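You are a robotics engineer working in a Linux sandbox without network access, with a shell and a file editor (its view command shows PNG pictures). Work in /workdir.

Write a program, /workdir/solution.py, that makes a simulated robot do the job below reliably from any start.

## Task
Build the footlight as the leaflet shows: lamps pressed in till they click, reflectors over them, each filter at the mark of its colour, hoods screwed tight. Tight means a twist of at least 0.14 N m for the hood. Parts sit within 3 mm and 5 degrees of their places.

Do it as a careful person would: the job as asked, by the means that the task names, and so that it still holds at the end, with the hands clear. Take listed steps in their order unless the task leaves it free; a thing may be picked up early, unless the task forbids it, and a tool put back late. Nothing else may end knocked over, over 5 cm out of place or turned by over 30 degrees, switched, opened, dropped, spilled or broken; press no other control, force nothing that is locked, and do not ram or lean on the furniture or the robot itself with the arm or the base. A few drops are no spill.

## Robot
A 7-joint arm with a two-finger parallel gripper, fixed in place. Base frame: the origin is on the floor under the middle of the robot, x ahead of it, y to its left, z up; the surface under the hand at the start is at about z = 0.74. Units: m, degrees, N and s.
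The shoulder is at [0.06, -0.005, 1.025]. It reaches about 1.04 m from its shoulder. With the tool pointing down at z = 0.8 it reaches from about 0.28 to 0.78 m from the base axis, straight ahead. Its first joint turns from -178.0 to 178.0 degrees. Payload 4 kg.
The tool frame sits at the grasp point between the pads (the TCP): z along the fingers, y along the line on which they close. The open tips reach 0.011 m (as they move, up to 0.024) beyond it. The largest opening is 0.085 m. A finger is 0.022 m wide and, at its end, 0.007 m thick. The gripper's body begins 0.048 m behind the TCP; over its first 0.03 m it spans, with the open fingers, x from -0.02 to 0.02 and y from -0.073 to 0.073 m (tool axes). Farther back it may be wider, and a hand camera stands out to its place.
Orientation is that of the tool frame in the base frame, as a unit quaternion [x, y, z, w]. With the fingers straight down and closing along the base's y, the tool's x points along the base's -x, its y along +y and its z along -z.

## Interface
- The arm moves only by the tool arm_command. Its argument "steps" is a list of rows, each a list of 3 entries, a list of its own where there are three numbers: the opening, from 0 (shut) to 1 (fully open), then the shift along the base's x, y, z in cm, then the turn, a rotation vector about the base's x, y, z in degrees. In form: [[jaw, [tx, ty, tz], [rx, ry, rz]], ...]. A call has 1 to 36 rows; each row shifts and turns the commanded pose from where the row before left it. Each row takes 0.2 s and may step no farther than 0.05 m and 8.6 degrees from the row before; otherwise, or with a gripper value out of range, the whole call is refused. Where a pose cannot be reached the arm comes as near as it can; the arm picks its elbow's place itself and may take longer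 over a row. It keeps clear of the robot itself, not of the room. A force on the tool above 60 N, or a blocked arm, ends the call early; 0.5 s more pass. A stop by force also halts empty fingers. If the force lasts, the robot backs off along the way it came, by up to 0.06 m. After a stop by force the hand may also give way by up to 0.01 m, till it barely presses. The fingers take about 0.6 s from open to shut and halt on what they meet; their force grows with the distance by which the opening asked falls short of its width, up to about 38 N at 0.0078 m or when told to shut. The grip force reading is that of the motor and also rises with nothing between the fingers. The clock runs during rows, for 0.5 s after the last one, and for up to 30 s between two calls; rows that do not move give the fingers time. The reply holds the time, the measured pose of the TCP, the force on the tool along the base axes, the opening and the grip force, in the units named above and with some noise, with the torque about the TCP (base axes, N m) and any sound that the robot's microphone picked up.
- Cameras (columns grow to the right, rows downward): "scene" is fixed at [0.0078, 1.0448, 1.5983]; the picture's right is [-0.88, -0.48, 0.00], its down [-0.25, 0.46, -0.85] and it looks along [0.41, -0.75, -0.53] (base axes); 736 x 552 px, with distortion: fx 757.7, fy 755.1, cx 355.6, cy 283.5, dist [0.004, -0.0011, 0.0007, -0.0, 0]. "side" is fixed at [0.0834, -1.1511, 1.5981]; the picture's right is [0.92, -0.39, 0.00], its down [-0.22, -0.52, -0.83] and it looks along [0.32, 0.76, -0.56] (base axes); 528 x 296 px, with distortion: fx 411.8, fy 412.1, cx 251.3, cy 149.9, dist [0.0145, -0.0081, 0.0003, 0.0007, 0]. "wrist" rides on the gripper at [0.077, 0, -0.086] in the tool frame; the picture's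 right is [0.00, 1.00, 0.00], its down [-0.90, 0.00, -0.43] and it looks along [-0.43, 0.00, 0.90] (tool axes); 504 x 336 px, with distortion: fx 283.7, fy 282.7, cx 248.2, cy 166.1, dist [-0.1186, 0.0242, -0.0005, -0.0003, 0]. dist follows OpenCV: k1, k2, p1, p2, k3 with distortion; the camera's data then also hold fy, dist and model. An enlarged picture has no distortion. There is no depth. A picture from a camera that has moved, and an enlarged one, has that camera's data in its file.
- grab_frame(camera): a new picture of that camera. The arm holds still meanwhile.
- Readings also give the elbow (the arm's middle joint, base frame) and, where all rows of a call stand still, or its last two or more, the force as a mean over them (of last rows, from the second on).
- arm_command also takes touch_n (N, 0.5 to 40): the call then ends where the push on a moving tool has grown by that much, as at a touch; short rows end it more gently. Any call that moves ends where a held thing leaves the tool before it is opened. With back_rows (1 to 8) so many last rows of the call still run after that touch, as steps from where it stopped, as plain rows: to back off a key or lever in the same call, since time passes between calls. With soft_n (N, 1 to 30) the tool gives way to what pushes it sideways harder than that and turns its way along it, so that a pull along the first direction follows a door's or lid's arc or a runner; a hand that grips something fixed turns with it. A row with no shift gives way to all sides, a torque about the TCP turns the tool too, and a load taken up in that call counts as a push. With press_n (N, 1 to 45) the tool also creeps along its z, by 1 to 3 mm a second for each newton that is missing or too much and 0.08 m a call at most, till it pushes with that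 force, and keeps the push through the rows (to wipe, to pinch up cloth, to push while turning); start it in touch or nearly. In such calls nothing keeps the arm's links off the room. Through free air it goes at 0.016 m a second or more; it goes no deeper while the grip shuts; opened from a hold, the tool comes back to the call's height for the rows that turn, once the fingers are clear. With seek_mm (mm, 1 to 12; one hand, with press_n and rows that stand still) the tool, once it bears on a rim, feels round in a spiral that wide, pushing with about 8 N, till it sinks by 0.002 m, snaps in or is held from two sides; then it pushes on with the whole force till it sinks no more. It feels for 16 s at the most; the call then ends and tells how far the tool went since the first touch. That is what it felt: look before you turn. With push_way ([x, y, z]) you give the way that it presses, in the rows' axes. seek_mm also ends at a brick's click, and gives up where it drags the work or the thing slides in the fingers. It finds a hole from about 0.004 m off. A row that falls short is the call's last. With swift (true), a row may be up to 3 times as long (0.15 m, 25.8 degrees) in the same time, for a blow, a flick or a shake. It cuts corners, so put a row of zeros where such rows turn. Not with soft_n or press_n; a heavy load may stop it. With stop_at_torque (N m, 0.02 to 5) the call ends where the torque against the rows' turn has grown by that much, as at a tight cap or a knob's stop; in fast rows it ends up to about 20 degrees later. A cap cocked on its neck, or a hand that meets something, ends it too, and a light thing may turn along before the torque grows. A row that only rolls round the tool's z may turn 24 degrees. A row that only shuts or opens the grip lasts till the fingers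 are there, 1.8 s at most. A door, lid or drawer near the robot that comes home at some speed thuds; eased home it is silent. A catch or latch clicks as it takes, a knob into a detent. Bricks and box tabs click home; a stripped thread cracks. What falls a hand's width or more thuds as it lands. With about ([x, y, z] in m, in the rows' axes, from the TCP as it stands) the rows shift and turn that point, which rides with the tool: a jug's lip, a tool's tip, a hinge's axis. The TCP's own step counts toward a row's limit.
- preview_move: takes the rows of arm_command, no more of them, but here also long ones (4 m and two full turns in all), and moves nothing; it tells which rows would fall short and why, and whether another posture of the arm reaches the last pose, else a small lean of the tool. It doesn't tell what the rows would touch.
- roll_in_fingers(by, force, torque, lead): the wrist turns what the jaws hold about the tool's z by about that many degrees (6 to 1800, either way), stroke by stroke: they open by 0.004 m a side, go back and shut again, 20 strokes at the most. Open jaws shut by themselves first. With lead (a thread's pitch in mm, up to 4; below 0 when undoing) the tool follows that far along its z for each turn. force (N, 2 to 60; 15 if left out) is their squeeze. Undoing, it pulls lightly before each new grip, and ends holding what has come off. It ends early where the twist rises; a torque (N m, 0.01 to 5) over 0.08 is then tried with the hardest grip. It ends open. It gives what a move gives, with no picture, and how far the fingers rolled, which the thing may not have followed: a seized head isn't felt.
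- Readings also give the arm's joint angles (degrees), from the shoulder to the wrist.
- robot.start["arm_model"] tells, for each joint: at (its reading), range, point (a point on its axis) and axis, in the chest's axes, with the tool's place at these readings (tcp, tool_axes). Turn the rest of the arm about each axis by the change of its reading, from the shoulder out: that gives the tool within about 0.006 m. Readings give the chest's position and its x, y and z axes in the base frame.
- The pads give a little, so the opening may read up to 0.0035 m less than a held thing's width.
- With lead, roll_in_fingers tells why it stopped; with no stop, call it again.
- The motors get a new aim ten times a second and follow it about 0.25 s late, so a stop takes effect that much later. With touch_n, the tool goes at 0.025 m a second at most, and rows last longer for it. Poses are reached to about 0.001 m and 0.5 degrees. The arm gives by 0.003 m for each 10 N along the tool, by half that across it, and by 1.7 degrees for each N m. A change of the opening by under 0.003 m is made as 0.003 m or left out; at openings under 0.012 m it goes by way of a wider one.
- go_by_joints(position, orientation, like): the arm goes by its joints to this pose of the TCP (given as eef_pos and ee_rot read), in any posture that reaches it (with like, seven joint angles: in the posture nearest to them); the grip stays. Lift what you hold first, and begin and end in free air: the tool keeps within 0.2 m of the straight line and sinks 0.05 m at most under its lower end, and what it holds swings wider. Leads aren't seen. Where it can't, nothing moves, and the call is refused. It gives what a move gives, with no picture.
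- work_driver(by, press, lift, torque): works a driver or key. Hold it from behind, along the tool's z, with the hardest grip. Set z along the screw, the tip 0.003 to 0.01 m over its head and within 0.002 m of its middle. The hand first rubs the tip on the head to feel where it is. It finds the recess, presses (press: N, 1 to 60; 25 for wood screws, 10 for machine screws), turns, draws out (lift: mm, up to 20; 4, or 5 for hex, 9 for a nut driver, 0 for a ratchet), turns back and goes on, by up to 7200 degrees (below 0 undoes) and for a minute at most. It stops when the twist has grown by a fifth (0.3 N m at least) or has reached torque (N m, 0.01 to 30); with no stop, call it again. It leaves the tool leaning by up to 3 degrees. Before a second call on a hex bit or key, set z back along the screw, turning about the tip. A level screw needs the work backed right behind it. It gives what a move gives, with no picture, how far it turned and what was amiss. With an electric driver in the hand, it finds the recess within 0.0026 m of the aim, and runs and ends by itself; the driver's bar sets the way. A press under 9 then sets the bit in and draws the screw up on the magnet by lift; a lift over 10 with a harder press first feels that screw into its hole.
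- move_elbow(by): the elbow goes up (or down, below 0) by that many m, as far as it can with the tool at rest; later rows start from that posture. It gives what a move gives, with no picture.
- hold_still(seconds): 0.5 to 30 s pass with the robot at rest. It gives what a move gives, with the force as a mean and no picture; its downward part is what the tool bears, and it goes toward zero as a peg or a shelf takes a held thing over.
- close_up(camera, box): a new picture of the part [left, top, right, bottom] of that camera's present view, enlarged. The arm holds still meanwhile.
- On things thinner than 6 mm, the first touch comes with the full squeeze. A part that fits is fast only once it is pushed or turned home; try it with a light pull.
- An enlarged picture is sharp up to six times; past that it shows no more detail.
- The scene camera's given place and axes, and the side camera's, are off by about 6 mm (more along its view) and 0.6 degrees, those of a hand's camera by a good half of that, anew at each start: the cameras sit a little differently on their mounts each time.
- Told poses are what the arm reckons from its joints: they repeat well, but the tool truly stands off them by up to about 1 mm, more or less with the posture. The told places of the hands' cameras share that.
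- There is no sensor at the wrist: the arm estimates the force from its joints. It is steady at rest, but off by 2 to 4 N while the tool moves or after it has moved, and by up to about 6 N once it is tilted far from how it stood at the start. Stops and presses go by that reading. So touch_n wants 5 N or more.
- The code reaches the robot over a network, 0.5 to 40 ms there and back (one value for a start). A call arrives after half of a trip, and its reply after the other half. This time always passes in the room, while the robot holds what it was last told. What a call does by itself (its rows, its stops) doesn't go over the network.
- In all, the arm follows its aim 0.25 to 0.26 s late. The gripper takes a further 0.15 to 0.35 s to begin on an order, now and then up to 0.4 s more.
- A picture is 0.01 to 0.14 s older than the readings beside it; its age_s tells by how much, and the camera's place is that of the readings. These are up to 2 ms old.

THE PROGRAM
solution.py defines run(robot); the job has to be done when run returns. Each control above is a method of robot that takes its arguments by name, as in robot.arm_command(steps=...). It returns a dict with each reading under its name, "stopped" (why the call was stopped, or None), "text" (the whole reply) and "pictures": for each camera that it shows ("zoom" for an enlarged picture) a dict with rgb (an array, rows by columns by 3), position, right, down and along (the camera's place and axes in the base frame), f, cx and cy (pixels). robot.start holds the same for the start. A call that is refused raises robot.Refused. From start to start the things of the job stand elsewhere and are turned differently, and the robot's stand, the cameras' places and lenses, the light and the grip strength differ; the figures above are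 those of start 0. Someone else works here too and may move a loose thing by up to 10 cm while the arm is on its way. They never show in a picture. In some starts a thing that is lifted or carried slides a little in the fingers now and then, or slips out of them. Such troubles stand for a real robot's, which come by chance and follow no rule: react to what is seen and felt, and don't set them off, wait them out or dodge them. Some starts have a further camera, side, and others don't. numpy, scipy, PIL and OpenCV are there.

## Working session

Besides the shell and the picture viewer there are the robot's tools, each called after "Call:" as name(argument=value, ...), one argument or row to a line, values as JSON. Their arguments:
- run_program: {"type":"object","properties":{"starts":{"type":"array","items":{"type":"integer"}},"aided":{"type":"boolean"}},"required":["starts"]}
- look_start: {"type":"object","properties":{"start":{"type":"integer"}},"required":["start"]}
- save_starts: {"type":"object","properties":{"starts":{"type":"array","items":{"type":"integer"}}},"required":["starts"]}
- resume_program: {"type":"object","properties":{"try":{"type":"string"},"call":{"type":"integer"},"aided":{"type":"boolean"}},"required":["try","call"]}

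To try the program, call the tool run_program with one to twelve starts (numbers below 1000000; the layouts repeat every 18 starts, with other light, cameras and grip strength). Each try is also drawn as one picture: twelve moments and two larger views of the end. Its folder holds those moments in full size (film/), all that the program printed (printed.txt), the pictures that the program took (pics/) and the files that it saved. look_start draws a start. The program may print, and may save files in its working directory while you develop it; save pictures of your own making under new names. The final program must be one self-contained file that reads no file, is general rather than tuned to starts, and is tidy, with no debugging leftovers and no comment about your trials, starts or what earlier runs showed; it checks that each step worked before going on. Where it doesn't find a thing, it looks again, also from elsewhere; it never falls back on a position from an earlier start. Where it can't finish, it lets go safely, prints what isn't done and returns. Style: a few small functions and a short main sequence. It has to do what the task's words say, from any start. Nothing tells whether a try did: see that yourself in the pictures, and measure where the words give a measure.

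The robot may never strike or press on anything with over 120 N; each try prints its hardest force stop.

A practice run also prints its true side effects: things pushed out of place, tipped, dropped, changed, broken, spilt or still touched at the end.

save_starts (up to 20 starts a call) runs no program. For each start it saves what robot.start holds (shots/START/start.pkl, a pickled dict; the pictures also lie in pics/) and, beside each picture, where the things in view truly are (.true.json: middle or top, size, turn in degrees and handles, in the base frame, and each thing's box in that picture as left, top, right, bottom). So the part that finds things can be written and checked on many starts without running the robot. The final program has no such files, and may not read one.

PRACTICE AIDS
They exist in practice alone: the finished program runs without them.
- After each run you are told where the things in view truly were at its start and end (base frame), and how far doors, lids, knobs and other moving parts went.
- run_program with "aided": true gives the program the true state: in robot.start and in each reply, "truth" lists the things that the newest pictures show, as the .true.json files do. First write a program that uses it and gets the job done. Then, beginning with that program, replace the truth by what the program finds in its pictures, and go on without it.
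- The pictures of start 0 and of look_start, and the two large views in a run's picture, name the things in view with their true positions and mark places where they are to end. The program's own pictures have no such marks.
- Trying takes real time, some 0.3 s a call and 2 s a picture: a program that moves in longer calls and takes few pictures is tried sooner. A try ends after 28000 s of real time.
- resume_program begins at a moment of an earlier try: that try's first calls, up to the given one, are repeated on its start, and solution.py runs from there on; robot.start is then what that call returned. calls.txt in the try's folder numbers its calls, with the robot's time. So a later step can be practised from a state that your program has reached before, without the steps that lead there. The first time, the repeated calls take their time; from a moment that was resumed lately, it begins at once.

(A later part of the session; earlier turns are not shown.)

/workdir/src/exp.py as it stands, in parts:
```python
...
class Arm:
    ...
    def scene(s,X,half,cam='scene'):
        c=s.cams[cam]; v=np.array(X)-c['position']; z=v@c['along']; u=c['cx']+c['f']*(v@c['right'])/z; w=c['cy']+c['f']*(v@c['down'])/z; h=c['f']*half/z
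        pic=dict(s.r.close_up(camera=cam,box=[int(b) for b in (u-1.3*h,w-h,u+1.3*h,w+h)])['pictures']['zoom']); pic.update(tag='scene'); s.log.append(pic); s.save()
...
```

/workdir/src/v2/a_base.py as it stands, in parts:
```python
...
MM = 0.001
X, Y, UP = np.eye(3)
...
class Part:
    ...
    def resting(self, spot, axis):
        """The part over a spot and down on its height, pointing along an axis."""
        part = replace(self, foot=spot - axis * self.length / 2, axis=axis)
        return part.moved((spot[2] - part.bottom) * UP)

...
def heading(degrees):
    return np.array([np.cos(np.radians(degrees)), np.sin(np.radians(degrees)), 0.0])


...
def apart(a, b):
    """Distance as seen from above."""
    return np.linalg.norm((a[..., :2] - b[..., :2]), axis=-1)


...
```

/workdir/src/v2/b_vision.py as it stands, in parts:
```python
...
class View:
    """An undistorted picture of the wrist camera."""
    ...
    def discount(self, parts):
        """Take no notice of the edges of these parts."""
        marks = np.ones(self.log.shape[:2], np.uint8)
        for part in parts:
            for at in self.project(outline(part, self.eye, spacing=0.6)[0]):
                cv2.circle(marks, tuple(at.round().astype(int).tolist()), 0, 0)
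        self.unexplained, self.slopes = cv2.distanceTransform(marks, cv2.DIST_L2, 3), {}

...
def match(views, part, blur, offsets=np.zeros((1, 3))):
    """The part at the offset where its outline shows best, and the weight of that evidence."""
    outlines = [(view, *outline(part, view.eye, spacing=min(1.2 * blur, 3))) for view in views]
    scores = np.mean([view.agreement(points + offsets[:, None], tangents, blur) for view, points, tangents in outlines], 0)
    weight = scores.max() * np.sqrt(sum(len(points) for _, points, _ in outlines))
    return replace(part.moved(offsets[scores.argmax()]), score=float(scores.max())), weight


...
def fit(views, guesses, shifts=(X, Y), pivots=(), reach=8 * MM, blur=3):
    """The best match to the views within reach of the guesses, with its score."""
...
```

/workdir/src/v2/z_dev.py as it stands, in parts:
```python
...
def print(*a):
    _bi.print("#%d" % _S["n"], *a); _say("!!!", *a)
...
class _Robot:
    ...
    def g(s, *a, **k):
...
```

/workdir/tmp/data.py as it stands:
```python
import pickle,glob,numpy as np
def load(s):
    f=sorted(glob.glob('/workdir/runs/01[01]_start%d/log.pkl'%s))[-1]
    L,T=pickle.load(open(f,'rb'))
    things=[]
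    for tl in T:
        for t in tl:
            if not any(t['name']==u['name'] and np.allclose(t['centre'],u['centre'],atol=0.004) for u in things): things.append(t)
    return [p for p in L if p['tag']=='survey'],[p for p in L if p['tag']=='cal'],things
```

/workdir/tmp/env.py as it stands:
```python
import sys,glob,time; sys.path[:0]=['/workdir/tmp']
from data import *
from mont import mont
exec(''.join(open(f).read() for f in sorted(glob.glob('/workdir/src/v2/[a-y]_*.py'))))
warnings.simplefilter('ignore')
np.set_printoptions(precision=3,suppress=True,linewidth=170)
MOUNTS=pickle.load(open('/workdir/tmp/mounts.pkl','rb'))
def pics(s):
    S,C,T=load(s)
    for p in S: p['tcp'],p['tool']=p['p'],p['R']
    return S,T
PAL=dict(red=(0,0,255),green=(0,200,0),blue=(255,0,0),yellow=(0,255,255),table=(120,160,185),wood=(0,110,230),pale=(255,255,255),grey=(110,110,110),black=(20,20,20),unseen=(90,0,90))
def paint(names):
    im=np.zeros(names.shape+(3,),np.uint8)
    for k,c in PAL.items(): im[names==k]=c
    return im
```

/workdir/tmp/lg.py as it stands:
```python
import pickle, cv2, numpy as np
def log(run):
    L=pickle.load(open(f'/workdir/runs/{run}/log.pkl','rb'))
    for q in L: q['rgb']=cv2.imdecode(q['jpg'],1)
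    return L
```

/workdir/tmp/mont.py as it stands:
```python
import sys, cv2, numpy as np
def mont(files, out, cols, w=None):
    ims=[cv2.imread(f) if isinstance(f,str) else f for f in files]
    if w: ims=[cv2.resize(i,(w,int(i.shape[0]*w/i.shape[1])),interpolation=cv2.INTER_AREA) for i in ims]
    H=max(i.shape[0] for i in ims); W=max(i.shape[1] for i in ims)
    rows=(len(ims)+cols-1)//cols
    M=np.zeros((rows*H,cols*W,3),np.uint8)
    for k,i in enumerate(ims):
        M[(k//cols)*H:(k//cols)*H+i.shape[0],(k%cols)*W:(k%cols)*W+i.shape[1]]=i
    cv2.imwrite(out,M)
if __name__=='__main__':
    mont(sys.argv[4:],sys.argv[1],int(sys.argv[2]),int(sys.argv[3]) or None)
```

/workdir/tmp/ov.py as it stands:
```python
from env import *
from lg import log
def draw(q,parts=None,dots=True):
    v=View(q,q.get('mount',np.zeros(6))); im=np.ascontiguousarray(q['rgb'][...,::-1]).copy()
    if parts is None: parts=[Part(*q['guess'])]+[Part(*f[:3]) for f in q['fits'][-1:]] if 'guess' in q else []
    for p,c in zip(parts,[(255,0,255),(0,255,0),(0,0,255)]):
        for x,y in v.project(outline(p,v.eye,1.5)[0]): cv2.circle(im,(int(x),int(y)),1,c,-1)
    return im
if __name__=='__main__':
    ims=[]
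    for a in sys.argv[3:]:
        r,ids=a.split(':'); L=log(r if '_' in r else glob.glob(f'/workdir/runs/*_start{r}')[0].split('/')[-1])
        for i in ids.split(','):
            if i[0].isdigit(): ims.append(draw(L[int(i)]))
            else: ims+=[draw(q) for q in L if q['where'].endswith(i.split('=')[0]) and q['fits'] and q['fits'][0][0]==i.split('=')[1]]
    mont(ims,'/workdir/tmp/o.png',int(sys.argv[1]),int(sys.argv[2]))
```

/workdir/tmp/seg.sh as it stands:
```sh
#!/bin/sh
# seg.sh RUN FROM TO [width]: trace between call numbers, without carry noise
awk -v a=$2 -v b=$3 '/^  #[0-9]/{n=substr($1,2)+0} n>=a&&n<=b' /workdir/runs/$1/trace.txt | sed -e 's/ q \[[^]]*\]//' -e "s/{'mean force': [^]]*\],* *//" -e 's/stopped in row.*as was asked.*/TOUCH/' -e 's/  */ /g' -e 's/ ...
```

Call:
run_program(
  starts=[38,44,45,46],
)

```text
start 38: the program ran to its end; ended at 1899 s after 1215 calls; force stops 0; side effects: none; picture: runs/022_start38/film.png
truly, at the start (base frame, m): footlight housing middle [0.495, -0.167, 0.768], turned -59.0 degrees; reflector middle [0.565, 0.284, 0.76], turned 56.0 degrees; red filter middle [0.73, -0.124, 0.75], turned -148.0 degrees; reflector middle [0.671, 0.11, 0.76], turned -89.0 degrees; green filter middle [0.691, -0.288, 0.75], turned -85.0 degrees; reflector middle [0.707, 0.243, 0.76], turned -1.0 degrees; blue filter middle [0.743, 0.04, 0.75], turned 15.0 degrees; reflector middle [0.878, 0.102, 0.76], turned -23.0 degrees; yellow filter middle [0.73, -0.212, 0.75], turned -56.0 degrees; lamp middle [0.393, 0.095, 0.748], turned -9.0 degrees; hood middle [0.497, -0.406, 0.77], turned 76.0 degrees; lamp middle [0.528, 0.082, 0.748], turned -120.0 degrees; hood middle [0.491, -0.499, 0.77],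 turned 91.0 degrees; lamp middle [0.593, 0.111, 0.763], turned -92.0 degrees; hood middle [0.677, -0.408, 0.77], turned 28.0 degrees; lamp middle [0.592, 0.066, 0.763], turned -92.0 degrees
truly, at the end (base frame, m): footlight housing middle [0.495, -0.167, 0.768], turned -59.0 degrees; reflector middle [0.562, -0.277, 0.807], turned -9.0 degrees; red filter middle [0.462, -0.054, 0.801], turned -79.0 degrees; reflector middle [0.518, -0.204, 0.807], turned -120.0 degrees; green filter middle [0.475, -0.13, 0.831], turned -48.0 degrees; reflector middle [0.474, -0.13, 0.807], turned -80.0 degrees; blue filter middle [0.518, -0.204, 0.831], turned -9.0 degrees; reflector middle [0.428, -0.057, 0.807], turned -98.0 degrees; yellow filter middle [0.562, -0.278, 0.831], turned -65.0 degrees; hood middle [0.497, -0.406, 0.77], turned 76.0 degrees; hood middle [0.491, -0.499, 0.77], turned 91.0 degrees; hood middle [0.677, -0.408, 0.77], turned 28.0 degrees; hood middle [0.686, -0.618, 0.77], turned -119.0 degrees
#119 Mishap: INJECTED drop of lamp in row 16/20 at [477  86 787]
#194 Mishap: INJECTED drop of lamp in row 4/18 at [534  39 792]
#297 Mishap: INJECTED drop of lamp in row 5/12 at [510  27 796]
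#373 Mishap: INJECTED drop of reflector in row 21/25 at [ 561 -205  849]
#461 Mishap: INJECTED drop of reflector in row 5/10 at [ 601 -192  829]
#585 Mishap: the filter is not where it was
#695 Mishap: INJECTED drop of filter in row 14/15 at [427 -58 871]
#770 Mishap: no filter is to be seen
#844 Mishap: no filter is to be seen
#924 Mishap: no filter is to be seen
#1000 Mishap: no filter is to be seen
#1073 Mishap: no filter is to be seen
#1146 Mishap: no filter is to be seen
#1215 Mishap: no filter is to be seen
#1215 Not finished: too many mishaps
real 1546 s, cpu 456 s

start 44: the program ran to its end; ended at 664 s after 515 calls; force stops 0; side effects: none; picture: runs/022_start44/film.png
truly, at the start (base frame, m): footlight housing middle [0.504, -0.21, 0.768], turned 71.0 degrees; reflector middle [0.59, 0.121, 0.76], turned 47.0 degrees; red filter middle [0.659, -0.157, 0.75], turned -3.0 degrees; reflector middle [0.625, 0.029, 0.76], turned 25.0 degrees; green filter middle [0.726, -0.315, 0.75], turned -85.0 degrees; reflector middle [0.646, 0.206, 0.76], turned 84.0 degrees; blue filter middle [0.689, -0.057, 0.75], turned 91.0 degrees; reflector middle [0.72, 0.115, 0.76], turned 114.0 degrees; yellow filter middle [0.661, -0.275, 0.75], turned -97.0 degrees; lamp middle [0.471, 0.262, 0.748], turned -23.0 degrees; hood middle [0.364, -0.493, 0.77], turned -78.0 degrees; lamp middle [0.515, 0.13, 0.763], turned -93.0 degrees; hood middle [0.478, -0.495, 0.77], turned -124.0 degrees; lamp middle [0.304, 0.028, 0.748], turned 51.0 degrees; hood middle [0.613, -0.468, 0.77], turned -58.0 degrees; lamp middle [0.349, 0.03, 0.748], turned -64.0 degrees
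truly, at the end (base frame, m): footlight housing middle [0.504, -0.21, 0.768], turned 71.0 degrees; reflector middle [0.59, 0.121, 0.76], turned 47.0 degrees; red filter middle [0.659, -0.157, 0.75], turned -3.0 degrees; reflector middle [0.625, 0.029, 0.76], turned 25.0 degrees; green filter middle [0.726, -0.315, 0.75], turned -85.0 degrees; reflector middle [0.646, 0.206, 0.76], turned 84.0 degrees; blue filter middle [0.689, -0.057, 0.75], turned 91.0 degrees; reflector middle [0.72, 0.115, 0.76], turned 114.0 degrees; yellow filter middle [0.661, -0.275, 0.75], turned -97.0 degrees; lamp middle [0.473, 0.11, 0.748], turned -160.0 degrees; hood middle [0.364, -0.493, 0.77], turned -78.0 degrees; lamp middle [0.43, 0.16, 0.755], turned -87.0 degrees; hood middle [0.478, -0.495, 0.77], turned -124.0 degrees; lamp middle [0.546, -0.088, 0.804], turned -69.0 degrees; hood middle [0.613, -0.468, 0.77], turned -58.0 degrees; lamp middle [0.518, -0.169, 0.804], turned -118.0 degrees
#98 Mishap: INJECTED drop of lamp in row 32/36 at [465 -79 830]
#143 Mishap: INJECTED drop of lamp in row 17/18 at [446 -34 787]
#189 Mishap: INJECTED drop of lamp in row 12/13 at [429 164 785]
#270 Mishap: INJECTED drop of lamp in row 10/36 at [449 143 790]
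#318 Mishap: there is no room for the hand
#354 Mishap: there is no room for the hand
#385 Mishap: there is no room for the hand
#418 Mishap: there is no room for the hand
#451 Mishap: there is no room for the hand
#484 Mishap: there is no room for the hand
#515 Mishap: there is no room for the hand
#515 Not finished: too many mishaps
real 543 s, cpu 123 s

start 45: the program ran to its end; ended at 403 s after 324 calls; force stops 0; side effects: none; picture: runs/022_start45/film.png
truly, at the start (base frame, m): footlight housing middle [0.543, -0.213, 0.768], turned -92.0 degrees; reflector middle [0.664, 0.287, 0.76], turned 118.0 degrees; red filter middle [0.694, -0.115, 0.75], turned -87.0 degrees; reflector middle [0.654, 0.101, 0.76], turned -149.0 degrees; green filter middle [0.659, -0.306, 0.75], turned -111.0 degrees; reflector middle [0.758, 0.191, 0.76], turned -17.0 degrees; blue filter middle [0.658, -0.019, 0.75], turned 108.0 degrees; reflector middle [0.794, 0.098, 0.76], turned 35.0 degrees; yellow filter middle [0.696, -0.195, 0.75], turned -139.0 degrees; lamp middle [0.649, 0.046, 0.748], turned 177.0 degrees; hood middle [0.391, -0.391, 0.77], turned -99.0 degrees; lamp middle [0.469, 0.043, 0.748], turned -44.0 degrees; hood middle [0.403, -0.502, 0.77], turned 150.0 degrees; lamp middle [0.58, 0.06, 0.748], turned 148.0 degrees; hood middle [0.697, -0.458, 0.77], turned -76.0 degrees; lamp middle [0.444, -0.034, 0.748], turned 6.0 degrees
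truly, at the end (base frame, m): footlight housing middle [0.543, -0.213, 0.768], turned -92.0 degrees; reflector middle [0.664, 0.287, 0.76], turned 118.0 degrees; red filter middle [0.694, -0.115, 0.75], turned -87.0 degrees; reflector middle [0.654, 0.101, 0.76], turned -149.0 degrees; green filter middle [0.659, -0.306, 0.75], turned -111.0 degrees; reflector middle [0.758, 0.191, 0.76], turned -17.0 degrees; blue filter middle [0.658, -0.019, 0.75], turned 108.0 degrees; reflector middle [0.794, 0.098, 0.76], turned 35.0 degrees; yellow filter middle [0.696, -0.195, 0.75], turned -139.0 degrees; lamp middle [0.649, 0.046, 0.748], turned 177.0 degrees; hood middle [0.391, -0.391, 0.77], turned -99.0 degrees; lamp middle [0.469, 0.043, 0.748], turned -44.0 degrees; hood middle [0.403, -0.502, 0.77], turned 150.0 degrees; lamp middle [0.58, 0.06, 0.748], turned 148.0 degrees; hood middle [0.697, -0.458, 0.77], turned -76.0 degrees; lamp middle [0.444, -0.034, 0.748], turned 6.0 degrees
#59 Mishap: the lamp is not where it was
#96 Mishap: the lamp is not where it was
#134 Mishap: the lamp is not where it was
#171 Mishap: the lamp is not where it was
#211 Mishap: the lamp is not where it was
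#248 Mishap: the lamp is not where it was
#285 Mishap: the lamp is not where it was
#323 Mishap: the lamp is not where it was
#323 Not finished: too many mishaps
real 349 s, cpu 82 s

start 46: the program ran to its end; ended at 1243 s after 690 calls; force stops 0; side effects: none; picture: runs/022_start46/film.png
truly, at the start (base frame, m): footlight housing middle [0.438, -0.242, 0.768], turned 176.0 degrees; reflector middle [0.676, 0.142, 0.76], turned 36.0 degrees; red filter middle [0.596, -0.096, 0.75], turned -106.0 degrees; reflector middle [0.65, 0.049, 0.76], turned -63.0 degrees; green filter middle [0.707, -0.333, 0.75], turned -106.0 degrees; reflector middle [0.689, 0.242, 0.76], turned -103.0 degrees; blue filter middle [0.64, -0.024, 0.75], turned -100.0 degrees; reflector middle [0.814, 0.071, 0.76], turned 58.0 degrees; yellow filter middle [0.693, -0.223, 0.75], turned -133.0 degrees; lamp middle [0.598, 0.145, 0.748], turned 105.0 degrees; hood middle [0.433, -0.431, 0.77], turned -19.0 degrees; lamp middle [0.423, 0.124, 0.763], turned -88.0 degrees; hood middle [0.595, -0.527, 0.77], turned 36.0 degrees; lamp middle [0.49, 0.102, 0.748], turned -69.0 degrees; hood middle [0.599, -0.43, 0.77], turned -69.0 degrees; lamp middle [0.554, -0.019, 0.748], turned -23.0 degrees
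truly, at the end (base frame, m): footlight housing middle [0.438, -0.242, 0.768], turned 176.0 degrees; red filter middle [0.567, -0.251, 0.831], turned -121.0 degrees; reflector middle [0.309, -0.234, 0.807], turned -105.0 degrees; green filter middle [0.481, -0.243, 0.831], turned -106.0 degrees; blue filter middle [0.396, -0.238, 0.831], turned -129.0 degrees; reflector middle [0.567, -0.25, 0.807], turned 14.0 degrees; yellow filter middle [0.309, -0.233, 0.831], turned 103.0 degrees; hood middle [0.309, -0.234, 0.81], turned -10.0 degrees; hood middle [0.481, -0.245, 0.81], turned 121.0 degrees; hood middle [0.395, -0.239, 0.81], turned -4.0 degrees; hood middle [0.566, -0.25, 0.81], turned -153.0 degrees; footlight leaflet middle [0.866, -0.199, 0.873], turned -91.0 degrees; lamp rack middle [0.424, 0.101, 0.748], turned -88.0 degrees
#272 Mishap: INJECTED drop of reflector in row 7/25 at [584 108 794]
#497 Mishap: INJECTED drop of hood in row 3/16 at [ 566 -462  809]
#553 Mishap: INJECTED drop of hood in row 10/11 at [ 480 -244  909]
real 1210 s, cpu 80 s
```

```bash
cd /workdir; tmp/seg.sh 022_start45 40 97 | grep -v parts; echo; tmp/seg.sh 022_start44 295 356 | sed 's/ parts .*r\[[0-9 -]*\]/ parts../'; echo; tmp/seg.sh 022_start38 695 845 | grep "fit\|!!!"; echo; tmp/seg.sh 022_start46 553 640 | grep "fit\|!!!\|==\|roll"; cd tmp; python3 ov.py 4 440 022_start45:21,22 022_start38:$(../tmp/seg.sh 022_start38 695 770 | grep -o "fit\[[0-9]*" | cut -c5- | head -1 | awk '{print $1-1","$1}')
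```

```text
 fit[17] find_housing socket 0.88 [545.5 -83.8 784. ] d [-4.5 -1.8 -7.5] ax [0 0 100]
 fit[18] find_housing socket 0.90 [543.5 -169.6 784.1] d [-3.8 -1. -7.4] ax [0 0 100]
 fit[19] find_housing socket 0.89 [540.8 -255.7 784.3] d [-3.8 -0.4 -7.2] ax [0 0 100]
 fit[20] find_housing socket 0.90 [539. -341.4 784.5] d [-3. 0.6 -7. ] ax [0 0 100]
 mount [0.6 3.6 -6. -1.5 1.3 0.1] [('yellow', array([539.6, -342.2, 786.5])), ('blue', array([541.9, -256.4, 786.5])), ('green', array([544.3, -170.2,
== fetch lamp [539.6 -342.2 805.2]
== inspect lamp [444. -32. 748.]
 chose psi 0 tilt 0 stretch 0.43
 fit[21] inspect lamp 0.58 [452.6 -33.6 755. ] d [8.6 -1.6 7. ] ax [0 0 99]
== pick lamp [452.6 -33.6 755. ]
 chose psi 0 tilt 0 stretch 0.39
 fit[22] confirm lamp 0.30 [450.9 -34.7 755. ] d [-1.7 -1.1 0. ] ax [0 0 99]
!!! Mishap: the lamp is not where it was
== fetch lamp [539.6 -342.2 805.2]
== inspect lamp [444. -34. 748.]
 chose psi 0 tilt 0 stretch 0.43
 fit[35] inspect lamp 0.59 [453.1 -33.4 755. ] d [9.1 0.6 7. ] ax [0 0 99]
== pick lamp [453.1 -33.4 755. ]
 chose psi 0 tilt 0 stretch 0.40
 fit[36] confirm lamp 0.26 [451.3 -34.5 755. ] d [-1.8 -1.2 0. ] ax [0 0 99]
!!! Mishap: the lamp is not where it was

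 parts.. l
== fetch lamp [490.8 -251.5 805.2]
== inspect lamp [474. 114. 748.]
 chose psi 0 tilt 0 stretch 0.47
 fit[91] inspect lamp 0.48 [474.1 110. 748. ] d [0.1 -4. 0. ] ax [-35 93 0]
== pick lamp [516. 130. 763.]
 chose psi 0 tilt 0 stretch 0.48
 fit[92] confirm lamp 0.61 [516. 129.5 763. ] d [-0. -0.5 0. ] ax [0 0 100]
 #311 arm_ 6 low t414 [515.6 129.1 783.9] F [1.1 0.8 -0.1] gap 26.0 
 fit[93] confirm lamp 0.59 [516. 129.6 763. ] d [-0. 0.1 0. ] ax [0 0 100]
== put_aside
 chose psi 0 tilt 0 stretch 0.41
 #317 arm_ 5 low t418 [430. 159.7 775.5] F [0.8 -0.1 1.2] gap 16.0 
== pick lamp [474.1 110. 748. ]
!!! Mishap: there is no room for the hand
 parts.. l
== fetch lamp [490.8 -251.5 805.2]
== inspect lamp [474. 114. 748.]
 chose psi 0 tilt 0 stretch 0.47
 fit[106] inspect lamp 0.49 [474.2 109.9 748. ] d [0.2 -4.1 0. ] ax [-34 93 0]
== pick lamp [474.2 109.9 748. ]
!!! Mishap: there is no room for the hand

!!! Mishap: INJECTED drop of filter in row 14/15 at [427 -58 871]
 fit[188] inspect filter 0.32 [462.2 -51.1 787.9] d [33.1 5.4 -33.8] ax [0 0 -100]
 fit[190] inspect filter 0.31 [462.4 -51. 787.9] d [33.6 5.4 -33.8] ax [0 0 -99]
 fit[192] inspect filter 0.37 [520.8 -110.1 804.5] d [47.4 20. -17.2] ax [-83 -49 -24]
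 fit[194] inspect filter 0.25 [471.8 -228.3 843.3] d [-45.9 -24.4 21.6] ax [87 47 0]
 fit[196] inspect filter 0.26 [515.7 -299.7 796. ] d [-46.4 -22.4 -25.7] ax [86 39 -30]
!!! Mishap: no filter is to be seen
 fit[210] inspect filter 0.24 [467.8 -48.6 800.1] d [39. 7.7 -21.6] ax [99 7 0]
 fit[212] inspect filter 0.25 [465.6 -39. 800.1] d [36.8 17.3 -21.6] ax [97 23 0]
 fit[214] inspect filter 0.28 [520.6 -108.9 804.5] d [47.1 21.2 -17.2] ax [-83 -49 -24]
 fit[216] inspect filter 0.30 [480. -238.5 800.1] d [-37.7 -34.6 -21.6] ax [-82 -55 0]
 fit[218] inspect filter 0.33 [517.1 -302.6 794.9] d [-45. -25.3 -26.8] ax [79 47 -36]
!!! Mishap: no filter is to be seen

!!! Mishap: INJECTED drop of hood in row 10/11 at [480 -244 909]
== fetch hood [480.5 -244.7 815.6]
== inspect hood [522. -380. 770.1]
 fit[135] inspect hood 0.98 [521.1 -379.2 770.1] d [-0.9 0.8 2.4] ax [0 0 -99]
== pick hood [521.1 -379.2 770.1]
 fit[136] confirm hood 0.91 [521.7 -379.6 770.1] d [0.7 -0.4 0. ] ax [0 0 -99]
 fit[137] confirm hood 0.92 [521.7 -379.5 770.1] d [0. 0.1 0. ] ax [0 0 -99]
== put_aside
== inspect hood [410. -420.2 767.6]
 fit[139] inspect hood 0.90 [410.7 -420.5 767.7] d [0.7 -0.2 0. ] ax [-86 -49 0]
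== pick hood [410.7 -420.5 767.7]
 fit[140] confirm hood 0.81 [411.6 -420.1 767.7] d [0.9 0.3 0. ] ax [-86 -49 0]
 fit[141] confirm hood 0.88 [411.9 -420.3 767.7] d [0.3 -0.2 0. ] ax [-86 -49 0]
== put_on hood [480.5 -244.7 815.6] socket green [480.5 -244.7 791.5]
 fit[142] check_held hood 0.80 [480.5 -244.7 891.4] d [0.2 -0. -0.6] ax [1 1 99]
 fit[143] misfit hood 0.87 [479.9 -245.5 816.1] d [-0.6 -0.8 0.5] ax [0 0 99]
== screw socket green [480.5 -244.7 791.5] twist
 #638 roll 0 {'by': 1200, 'force': 15, 'torque': 0.3, 'lead': 2.5} t1062 [480.6 -244.6 836.7] F [-0.4 0.3 0.2] gap 69.1 'fingers rolled': 930.0, 'stro
 #639 roll 0 {'by': 1200, 'force': 15, 'torque': 0.3, 'lead': 2.5} t1088 [481.1 -245. 836.5] F [-0.7 1.1 0.1] gap 68.8 the twist at the wrist rose to 
```

View /workdir/tmp/o.png

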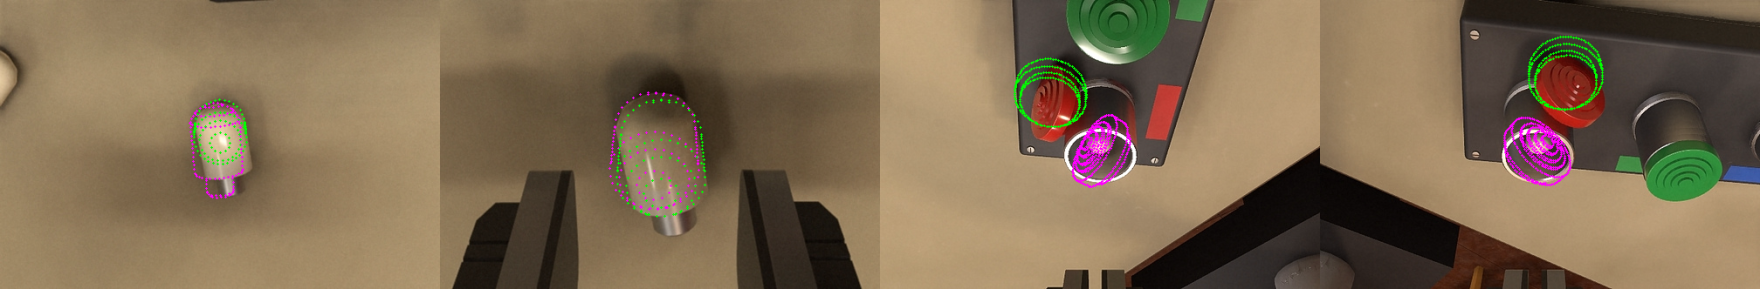

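```bash
cd /workdir/tmp; cat > s15.py <<'EOF'
from env import *
from lg import log
L=log('022_start38'); Q=[i for i,q in enumerate(L) if 'levels' in q and q['nviews']==2 and q['n']>695 and q['reach']>0.04]
def sphere(n):
    k=np.arange(n)+0.5; z=1-2*k/n
    return [heading(137.5*i)*np.sqrt(1-h*h)+h*UP for i,h in zip(k,z)]
n,blur=int(sys.argv[1]),int(sys.argv[2])
for i in Q[:8]:
    q=L[i]; g=Part(*q['guess']); V=[View(L[j],L[j]['mount']) for j in (i-1,i)]
    for v in V: v.discount([p for p in (Part(*s) for s in q['stacks']) if apart(p.middle,g.middle)<0.15])
    t=time.time(); spot=g.middle*(1-UP)
    p=fit(V,[g.resting(spot+l*UP,a) for l in q['levels'] for a in sphere(n)],(X,Y,UP),(X,Y,UP),q['reach'],blur)
    print(n,blur,i,(g.middle*1000).round(),'%.2f'%p.score,(p.middle*1000).round(),p.axis.round(2),'%.0fs'%(time.time()-t),flush=True)
EOF
(timeout 500 python3 s15.py 100 7 > f.txt & timeout 500 python3 s15.py 200 5 > r.txt; wait); cat f.txt r.txt; python3 - <<'EOF'
import json,glob
for f in sorted(glob.glob('/workdir/shots/*/pics/*scene.true.json')+glob.glob('/workdir/shots/*/pics/*wrist.true.json'))[:60]:
    d=json.load(open(f)); d=d if isinstance(d,list) else list(d.values())[0]
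    r=[(t['name'],t.get('size')) for t in d if 'rack' in t['name'] or 'housing' in t['name']]
    if len(r)>1: print(r); break
EOF
```

```text
100 7 188 [429. -56. 822.] 0.26 [408. -10. 802.] [ 0.51 -0.85 -0.14] 9s
100 7 190 [429. -56. 822.] 0.32 [458. -12. 777.] [ 0.77  0.46 -0.45] 7s
100 7 192 [ 473. -130.  822.] 0.27 [476. -50. 786.] [0.82 0.57 0.03] 7s
100 7 194 [ 518. -204.  822.] 0.19 [ 559. -190.  779.] [0.79 0.59 0.18] 8s
100 7 196 [ 562. -277.  822.] 0.22 [ 523. -256.  843.] [-0.84 -0.43  0.31] 8s
100 7 210 [429. -56. 822.] 0.25 [469. -45. 802.] [ 0.81  0.55 -0.2 ] 8s
100 7 212 [429. -56. 822.] 0.26 [469. -45. 801.] [ 0.83  0.52 -0.2 ] 8s
100 7 214 [ 473. -130.  822.] 0.28 [476. -49. 786.] [0.85 0.53 0.02] 8s
200 5 188 [429. -56. 822.] 0.40 [383. -87. 785.] [ 0.82  0.49 -0.28] 27s
200 5 190 [429. -56. 822.] 0.25 [470. -45. 802.] [ 0.84  0.52 -0.17] 24s
200 5 192 [ 473. -130.  822.] 0.30 [497. -82. 799.] [0.83 0.5  0.25] 23s
200 5 194 [ 518. -204.  822.] 0.31 [ 559. -185.  803.] [-0.76 -0.46 -0.46] 24s
200 5 196 [ 562. -277.  822.] 0.23 [ 515. -302.  793.] [ 0.78  0.45 -0.42] 22s
200 5 210 [429. -56. 822.] 0.32 [386. -86. 797.] [ 0.82  0.49 -0.29] 23s
200 5 212 [429. -56. 822.] 0.36 [382. -88. 784.] [ 0.82  0.49 -0.29] 24s
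200 5 214 [ 473. -130.  822.] 0.22 [493. -74. 794.] [0.82 0.52 0.23] 23sTraceback (most recent call last):
  File "<stdin>", line 4, in <module>
TypeError: 'float' object is not iterable
```

```bash
cd /workdir/tmp; cat > s16.py <<'EOF'
from ov import *
L=log('022_start38')
def sphere(n):
    k=np.arange(n)+0.5; z=1-2*k/n
    return [heading(137.5*i)*np.sqrt(1-h*h)+h*UP for i,h in zip(k,z)]
ims=[]
for i in (188,192):
    q=L[i]; g=Part(*q['guess']); V=[View(L[j],L[j]['mount']) for j in (i-1,i)]
    m=np.array([.462,-.054,.801])
    p=fit(V,[Part('filter',m-a*9.4*MM,a) for a in sphere(200)],(X,Y,UP),(X,Y,UP),2*MM,3)
    print(i,p.score,p.middle,p.axis,p.bottom,[[round(match([v],p,b)[0].score,2) for v in V] for b in (1,3,5)],q['f'])
    for v in V: v.discount([s for s in (Part(*s) for s in q['stacks']) if apart(s.middle,g.middle)<0.15])
    print([[round(match([v],p,b)[0].score,2) for v in V] for b in (1,3,5)])
    for j,v in zip((i-1,i),V):
        im=draw(L[j],[p]); im[v.unexplained<3]=(255,255,0); ims.append(im)
mont(ims,'o.png',4,480)
EOF
python3 s16.py; python3 - <<'EOF'
import json,glob
d=json.load(open(sorted(glob.glob('/workdir/shots/*/pics/*scene.true.json'))[0]))
print(str(d)[:100]); T=[v for v in d.values() if isinstance(v,list) and v and isinstance(v[0],dict)][0]
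print([(t['name'],t.get('size')) for t in T if 'rack' in t['name'] or 'housing' in t['name']])
EOF
```

```text
188 0.6522974967956543 [ 0.463 -0.054  0.801] [0.969 0.11  0.22 ] 0.7788711223084398 [[0.63, 0.67], [0.33, 0.39], [0.21, 0.21]] 486.8
[[0.6, 0.57], [0.3, 0.33], [0.16, 0.2]]
192 0.48169809579849243 [ 0.462 -0.054  0.8  ] [-0.749  0.143 -0.647] 0.7808279273555336 [[0.25, 0.72], [0.31, 0.76], [0.38, 0.78]] 487.0
[[0.2, 0.53], [0.17, 0.49], [0.14, 0.46]]
{'time_s': 0.0, 'things': [{'name': 'footlight housing', 'centre': [0.448, -0.061, 0.768], 'size': [
[('footlight housing', [0.36, 0.11, 0.057])]
```

View /workdir/tmp/o.png

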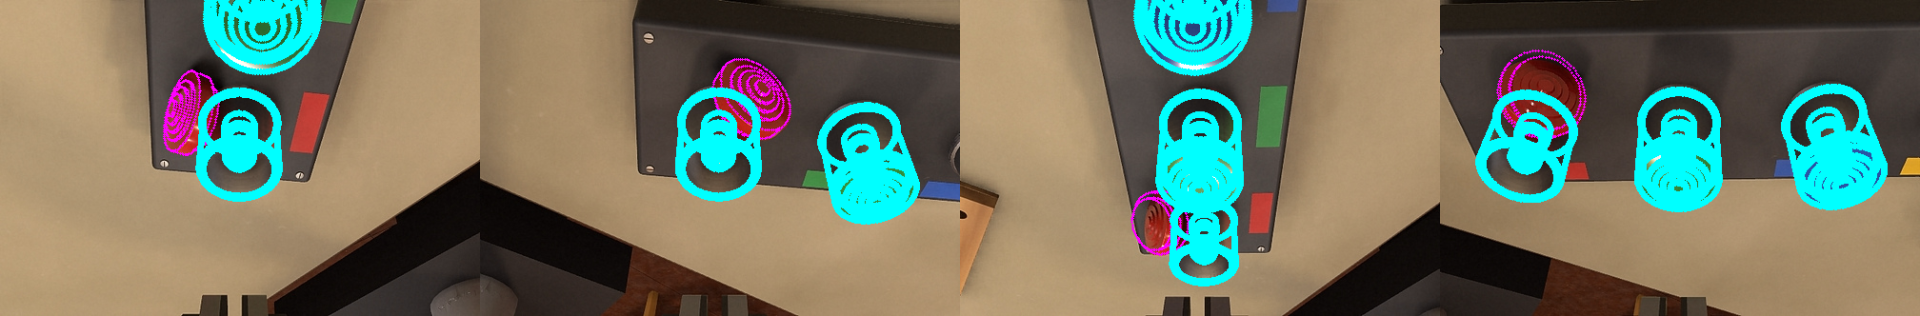

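```bash
cd /workdir; ls; wc -l src/v2/*; cat src/v2/a_base.py src/v2/b_vision.py
```

```text
build.sh
pics
runs
shots
solution.py
src
start0
tmp
  113 src/v2/a_base.py
  153 src/v2/b_vision.py
  162 src/v2/c_map.py
  208 src/v2/d_arm.py
  498 src/v2/e_job.py
   91 src/v2/z_dev.py
 1225 total
"""Builds the footlight: lamps, reflectors, filters and hoods, in the leaflet's order.

All seeing is done with the wrist camera. A pose of the hand is [x, y, z, yaw, tilt]:
the camera's side faces along yaw, and the fingers swing towards yaw by tilt.
"""
import contextlib
import functools
import itertools
import warnings
from dataclasses import dataclass, field, replace

import cv2
import numpy as np
from scipy import ndimage
from scipy.linalg import null_space
from scipy.optimize import least_squares, minimize
from scipy.spatial.distance import cdist
from scipy.spatial.transform import Rotation

MM = 0.001
X, Y, UP = np.eye(3)
TABLE = 0.74
DECK = TABLE + 38.5 * MM
BOSS = TABLE + 46.5 * MM
PITCH = 85 * MM

# Every part is round: its (radius, height) in mm, from the foot upwards.
PROFILE = {
    "socket": [(23, -1.2), (21.8, 0), (8.9, 0), (8.9, 9.2), (8.2, 10), (5.7, 10)],
    "lamp": [(3.6, 0), (4.5, 1), (4.5, 8), (8, 8), (8, 25), (6.2, 28), (3, 30)],
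    "reflector": [(10.7, 0), (21.8, 0), (21.8, 38.6), (21.3, 39.2), (19.3, 39.2)],
    "filter": [(17.8, 0), (17.8, 5), (21.7, 5), (21.7, 13), (16.1, 13), (16.1, 14.5), (12.2, 14.5),
               (12.2, 16), (8.1, 16), (8.1, 17.4), (4.1, 17.4), (4.1, 18.8)],
    "hood": [(23.7, 0), (27.5, 0), (27.7, 58), (25.5, 60.2), (17.8, 60.2)],
}


class Mishap(Exception):
    """A step did not go as it should."""


@dataclass(eq=False)
class Part:
    kind: str
    foot: np.ndarray
    axis: np.ndarray = field(default_factory=UP.copy)
    colour: str = ""
    score: float = 0.0

    @property
    def radius(self):
        return max(PROFILE[self.kind])[0] * MM

    @property
    def length(self):
        return PROFILE[self.kind][-1][1] * MM

    @property
    def middle(self):
        return self.foot + self.axis * self.length / 2

    @property
    def standing(self):
        """On either end."""
        return abs(self.axis[2]) > 0.93

    @property
    def bottom(self):
        return self.points(6)[:, 2].min()

    def moved(self, shift, turn=np.eye(3)):
        return replace(self, foot=turn @ self.foot + shift, axis=turn @ self.axis)

    def resting(self, spot, axis):
        """The part over a spot and down on its height, pointing along an axis."""
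        part = replace(self, foot=spot - axis * self.length / 2, axis=axis)
        return part.moved((spot[2] - part.bottom) * UP)

    def points(self, spacing):
        """Points all over the part, so many mm apart."""
        corners = np.array([(0, 0), *PROFILE[self.kind], (0, self.length / MM)])
        r, h = np.vstack([np.linspace(a, b, int(np.linalg.norm(b - a) / spacing) + 2)
                          for a, b in zip(corners, corners[1:])]).T
        angles = np.linspace(0, 2 * np.pi, int(2 * np.pi * r.max() / spacing) + 9)
        ring = np.column_stack([np.cos(angles), np.sin(angles)]) @ null_space([self.axis]).T
        return self.foot + MM * (r[:, None, None] * ring + h[:, None, None] * self.axis).reshape(-1, 3)


def unit(vector):
    return vector / np.linalg.norm(vector)


def heading(degrees):
    return np.array([np.cos(np.radians(degrees)), np.sin(np.radians(degrees)), 0.0])


def bearing(vector):
    return np.degrees(np.arctan2(vector[..., 1], vector[..., 0]))


def wrapped(degrees):
    return (degrees + 180) % 360 - 180


def apart(a, b):
    """Distance as seen from above."""
    return np.linalg.norm((a[..., :2] - b[..., :2]), axis=-1)


def attitude(yaw, tilt):
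    return Rotation.from_euler("ZYX", np.stack(np.broadcast_arrays(yaw, -tilt, 180), -1), degrees=True).as_matrix()


# ---------------------------------------------------------------- measuring one part

def camera_frame(picture, mount):
    """The camera's true place and axes; mount is its shift and turn from the told ones."""
    told = np.column_stack([picture["right"], picture["down"], picture["along"]])
    return picture["position"] + told @ mount[:3], told @ Rotation.from_rotvec(mount[3:]).as_matrix()


class View:
    """An undistorted picture of the wrist camera."""

    def __init__(self, picture, mount):
        self.picture = picture
        self.eye, self.axes = camera_frame(picture, mount)
        self.log = np.log(picture["rgb"].astype(np.float32) + 20)
        self.unexplained = np.full(self.log.shape[:2], np.inf)
        self.slopes = {}

    def project(self, points):
        seen = (points - self.eye) @ self.axes
        flat = seen[..., :2] / np.maximum(seen[..., 2:], MM)
        return (flat * self.picture["f"] + [self.picture["cx"], self.picture["cy"]]).astype(np.float32)

    def hide(self, points):
        """Blank out what the points span."""
        cv2.fillConvexPoly(self.log, cv2.convexHull(self.project(points).astype(np.int32)), [np.nan] * 3)

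    def discount(self, parts):
        """Take no notice of the edges of these parts."""
        marks = np.ones(self.log.shape[:2], np.uint8)
        for part in parts:
            for at in self.project(outline(part, self.eye, spacing=0.6)[0]):
                cv2.circle(marks, tuple(at.round().astype(int).tolist()), 0, 0)
        self.unexplained, self.slopes = cv2.distanceTransform(marks, cv2.DIST_L2, 3), {}

    def edges(self, points, tangents, blur):
        """How steeply the colour changes across and along an outline."""
        if blur not in self.slopes:
            slopes = np.gradient(cv2.GaussianBlur(self.log, (0, 0), blur) * blur, axis=(1, 0))
            self.slopes[blur] = [slope * (self.unexplained > 2 + blur)[..., None] for slope in slopes]
        at = self.project(points)
        way = self.project(points + 0.3 * MM * tangents) - at
        way /= np.linalg.norm(way, axis=-1, keepdims=True) + 1e-9
        right, down = (cv2.remap(slope, at, None, cv2.INTER_LINEAR) for slope in self.slopes[blur])
        return (np.linalg.norm(right * way[..., 1:] - down * way[..., :1], axis=-1),
                np.linalg.norm(right * way[..., :1] + down * way[..., 1:], axis=-1))

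    def agreement(self, points, tangents, blur):
        """Near 1 where the picture has edges all along an outline, near 0 where it has none."""
        across, along = self.edges(points, tangents, blur)
        return np.mean((across ** 2 - along ** 2) / (across ** 2 + along ** 2 + 0.02 ** 2), axis=-1)


def outline(part, eye, spacing=1.2):
    """Points on the part's edges and flanks that show from the eye, and their tangents."""
    profile = np.array(PROFILE[part.kind], float)
    sight = (eye - part.foot) / MM
    front = unit(sight - (sight @ part.axis) * part.axis + 1e-6)
    frame = np.array([front, np.cross(part.axis, front), part.axis])
    sight = frame @ sight
    samples = []
    for r, h in profile:
        angles = np.linspace(0, 2 * np.pi, int(2 * np.pi * r / spacing), endpoint=False)
        samples += [(r * c, r * s, h, -s, c, 0) for c, s in zip(np.cos(angles), np.sin(angles))]
    for (r0, h0), (r1, h1) in zip(profile, profile[1:]):
        graze = (r0 + (r1 - r0) * (sight[2] - h0) / (h1 - h0)) / sight[0] if h1 > h0 else 1
        for side in (-1, 1) if abs(graze) < 1 else ():
            out = np.array([graze, side * np.sqrt(1 - graze ** 2), 0])
            a, b = r0 * out + h0 * UP, r1 * out + h1 * UP
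            samples += [(*p, *unit(b - a)) for p in np.linspace(a, b, int((h1 - h0) / spacing) + 2)[1:-1]]
    points, tangents = np.hsplit(np.array(samples), 2)
    rays = (sight - points) / np.linalg.norm(sight - points, axis=1, keepdims=True)
    ahead = points + np.geomspace(0.5, 50, 14)[:, None, None] * rays
    solid = np.interp(ahead[..., 2], profile[:, 1] + np.arange(len(profile)) * 1e-6, profile[:, 0], 0, 0)
    shown = (np.hypot(ahead[..., 0], ahead[..., 1]) > solid - 0.1).all(axis=0)
    return part.foot + points[shown] @ frame * MM, tangents[shown] @ frame


def match(views, part, blur, offsets=np.zeros((1, 3))):
    """The part at the offset where its outline shows best, and the weight of that evidence."""
    outlines = [(view, *outline(part, view.eye, spacing=min(1.2 * blur, 3))) for view in views]
    scores = np.mean([view.agreement(points + offsets[:, None], tangents, blur) for view, points, tangents in outlines], 0)
    weight = scores.max() * np.sqrt(sum(len(points) for _, points, _ in outlines))
    return replace(part.moved(offsets[scores.argmax()]), score=float(scores.max())), weight


def refine(views, part, shifts, pivots, blur):
    """Shift and turn the part a little, in the given ways, till its outline lies on edges."""
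    outlines = [(view, *outline(part, view.eye)) for view in views]

    def motion(x):
        turn = Rotation.from_rotvec(0.08 * x[len(shifts):] @ np.reshape(pivots, (-1, 3))).as_matrix()
        return part.middle - turn @ part.middle + x[:len(shifts)] @ np.array(shifts) * MM, turn

    def cost(x):
        shift, turn = motion(x)
        return -sum(np.sqrt(view.edges(points[None] @ turn.T + shift, tangents @ turn.T, blur)[0]).mean()
                    for view, points, tangents in outlines)

    simplex = np.eye(len(shifts) + len(pivots) + 1)[:, 1:] * 0.3 * blur
    best = minimize(cost, simplex[0], method="Nelder-Mead", options=dict(initial_simplex=simplex, xatol=0.02))
    return part.moved(*motion(best.x))


def fit(views, guesses, shifts=(X, Y), pivots=(), reach=8 * MM, blur=3):
    """The best match to the views within reach of the guesses, with its score."""
    pixel = np.linalg.norm(guesses[0].middle - views[0].eye) / views[0].picture["f"]
    steps = np.linspace(-reach, reach, 2 * int(reach / pixel / blur) + 3)
    offsets = np.stack(np.meshgrid(steps, steps), -1).reshape(-1, 2) @ np.array(shifts[:2])
    rough, fine = [match(views, guess, blur, offsets) for guess in guesses], []
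    for part, _ in sorted(rough, key=lambda entry: -entry[1])[:4]:
        for finer in (*range(blur - 1, 1, -2), 1):
            part = refine(views, part, shifts, pivots, finer)
        fine.append(match(views, part, 1))
    return max(fine, key=lambda entry: entry[1])[0]


def fit_at_rest(views, part, levels, reach):
    """How the part stands or lies on one of some levels; it leans only if that fits clearly better."""
    spot, blur = part.middle * (1 - UP), 2 if part.kind == "lamp" else 4
    axes = [UP, -UP, *map(heading, range(0, 360, 10))]
    seen = fit(views, [part.resting(spot + level * UP, axis) for level in levels for axis in axes], (X, Y), [UP], reach, blur)
    reversed_ = seen.resting(np.array([*seen.middle[:2], seen.bottom]), -seen.axis)
    seen = fit(views, [seen, reversed_], pivots=[UP], reach=3 * MM)
    if len(views) > 1:
        leaning = fit(views, [seen], (X, Y, UP), (X, Y, UP), 3 * MM, blur=5)
        return leaning if leaning.score > seen.score + 0.08 else seen
    return seen


def fit_in_depth(view, part, depths, pivots=(), reach=8 * MM):
    """As fit, but the part's distance is taken from its size in one view."""
    ray = unit(part.middle - view.eye)
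    sideways = unit(np.cross(view.axes[:, 1], ray))
    guesses = [part.moved(ray * depth * MM) for depth in depths]
    return fit([view], guesses, (sideways, np.cross(ray, sideways), 3 * ray), pivots, reach)


def calibrate(sightings, count):
    """The camera's mount and the sockets' places, from (socket's number, view, where it saw the foot)."""
    def misfit(x):
        mount, feet = x[:6], x[6:].reshape(-1, 2)
        errors = [mount / [3 * MM, 3 * MM, 8 * MM, 0.006, 0.006, 0.006]]
        for number, view, foot in sightings:
            eye, axes = camera_frame(view.picture, mount)
            errors.append((eye + axes @ view.axes.T @ (foot - view.eye) - [*feet[number], BOSS]) / (0.4 * MM))
        return np.concatenate(errors)

    x = least_squares(misfit, np.zeros(6 + 2 * count), x_scale=MM).x
    x = least_squares(misfit, x, x_scale=MM, loss="soft_l1").x
    return x[:6], [np.array([*foot, BOSS]) for foot in x[6:].reshape(-1, 2)]
```

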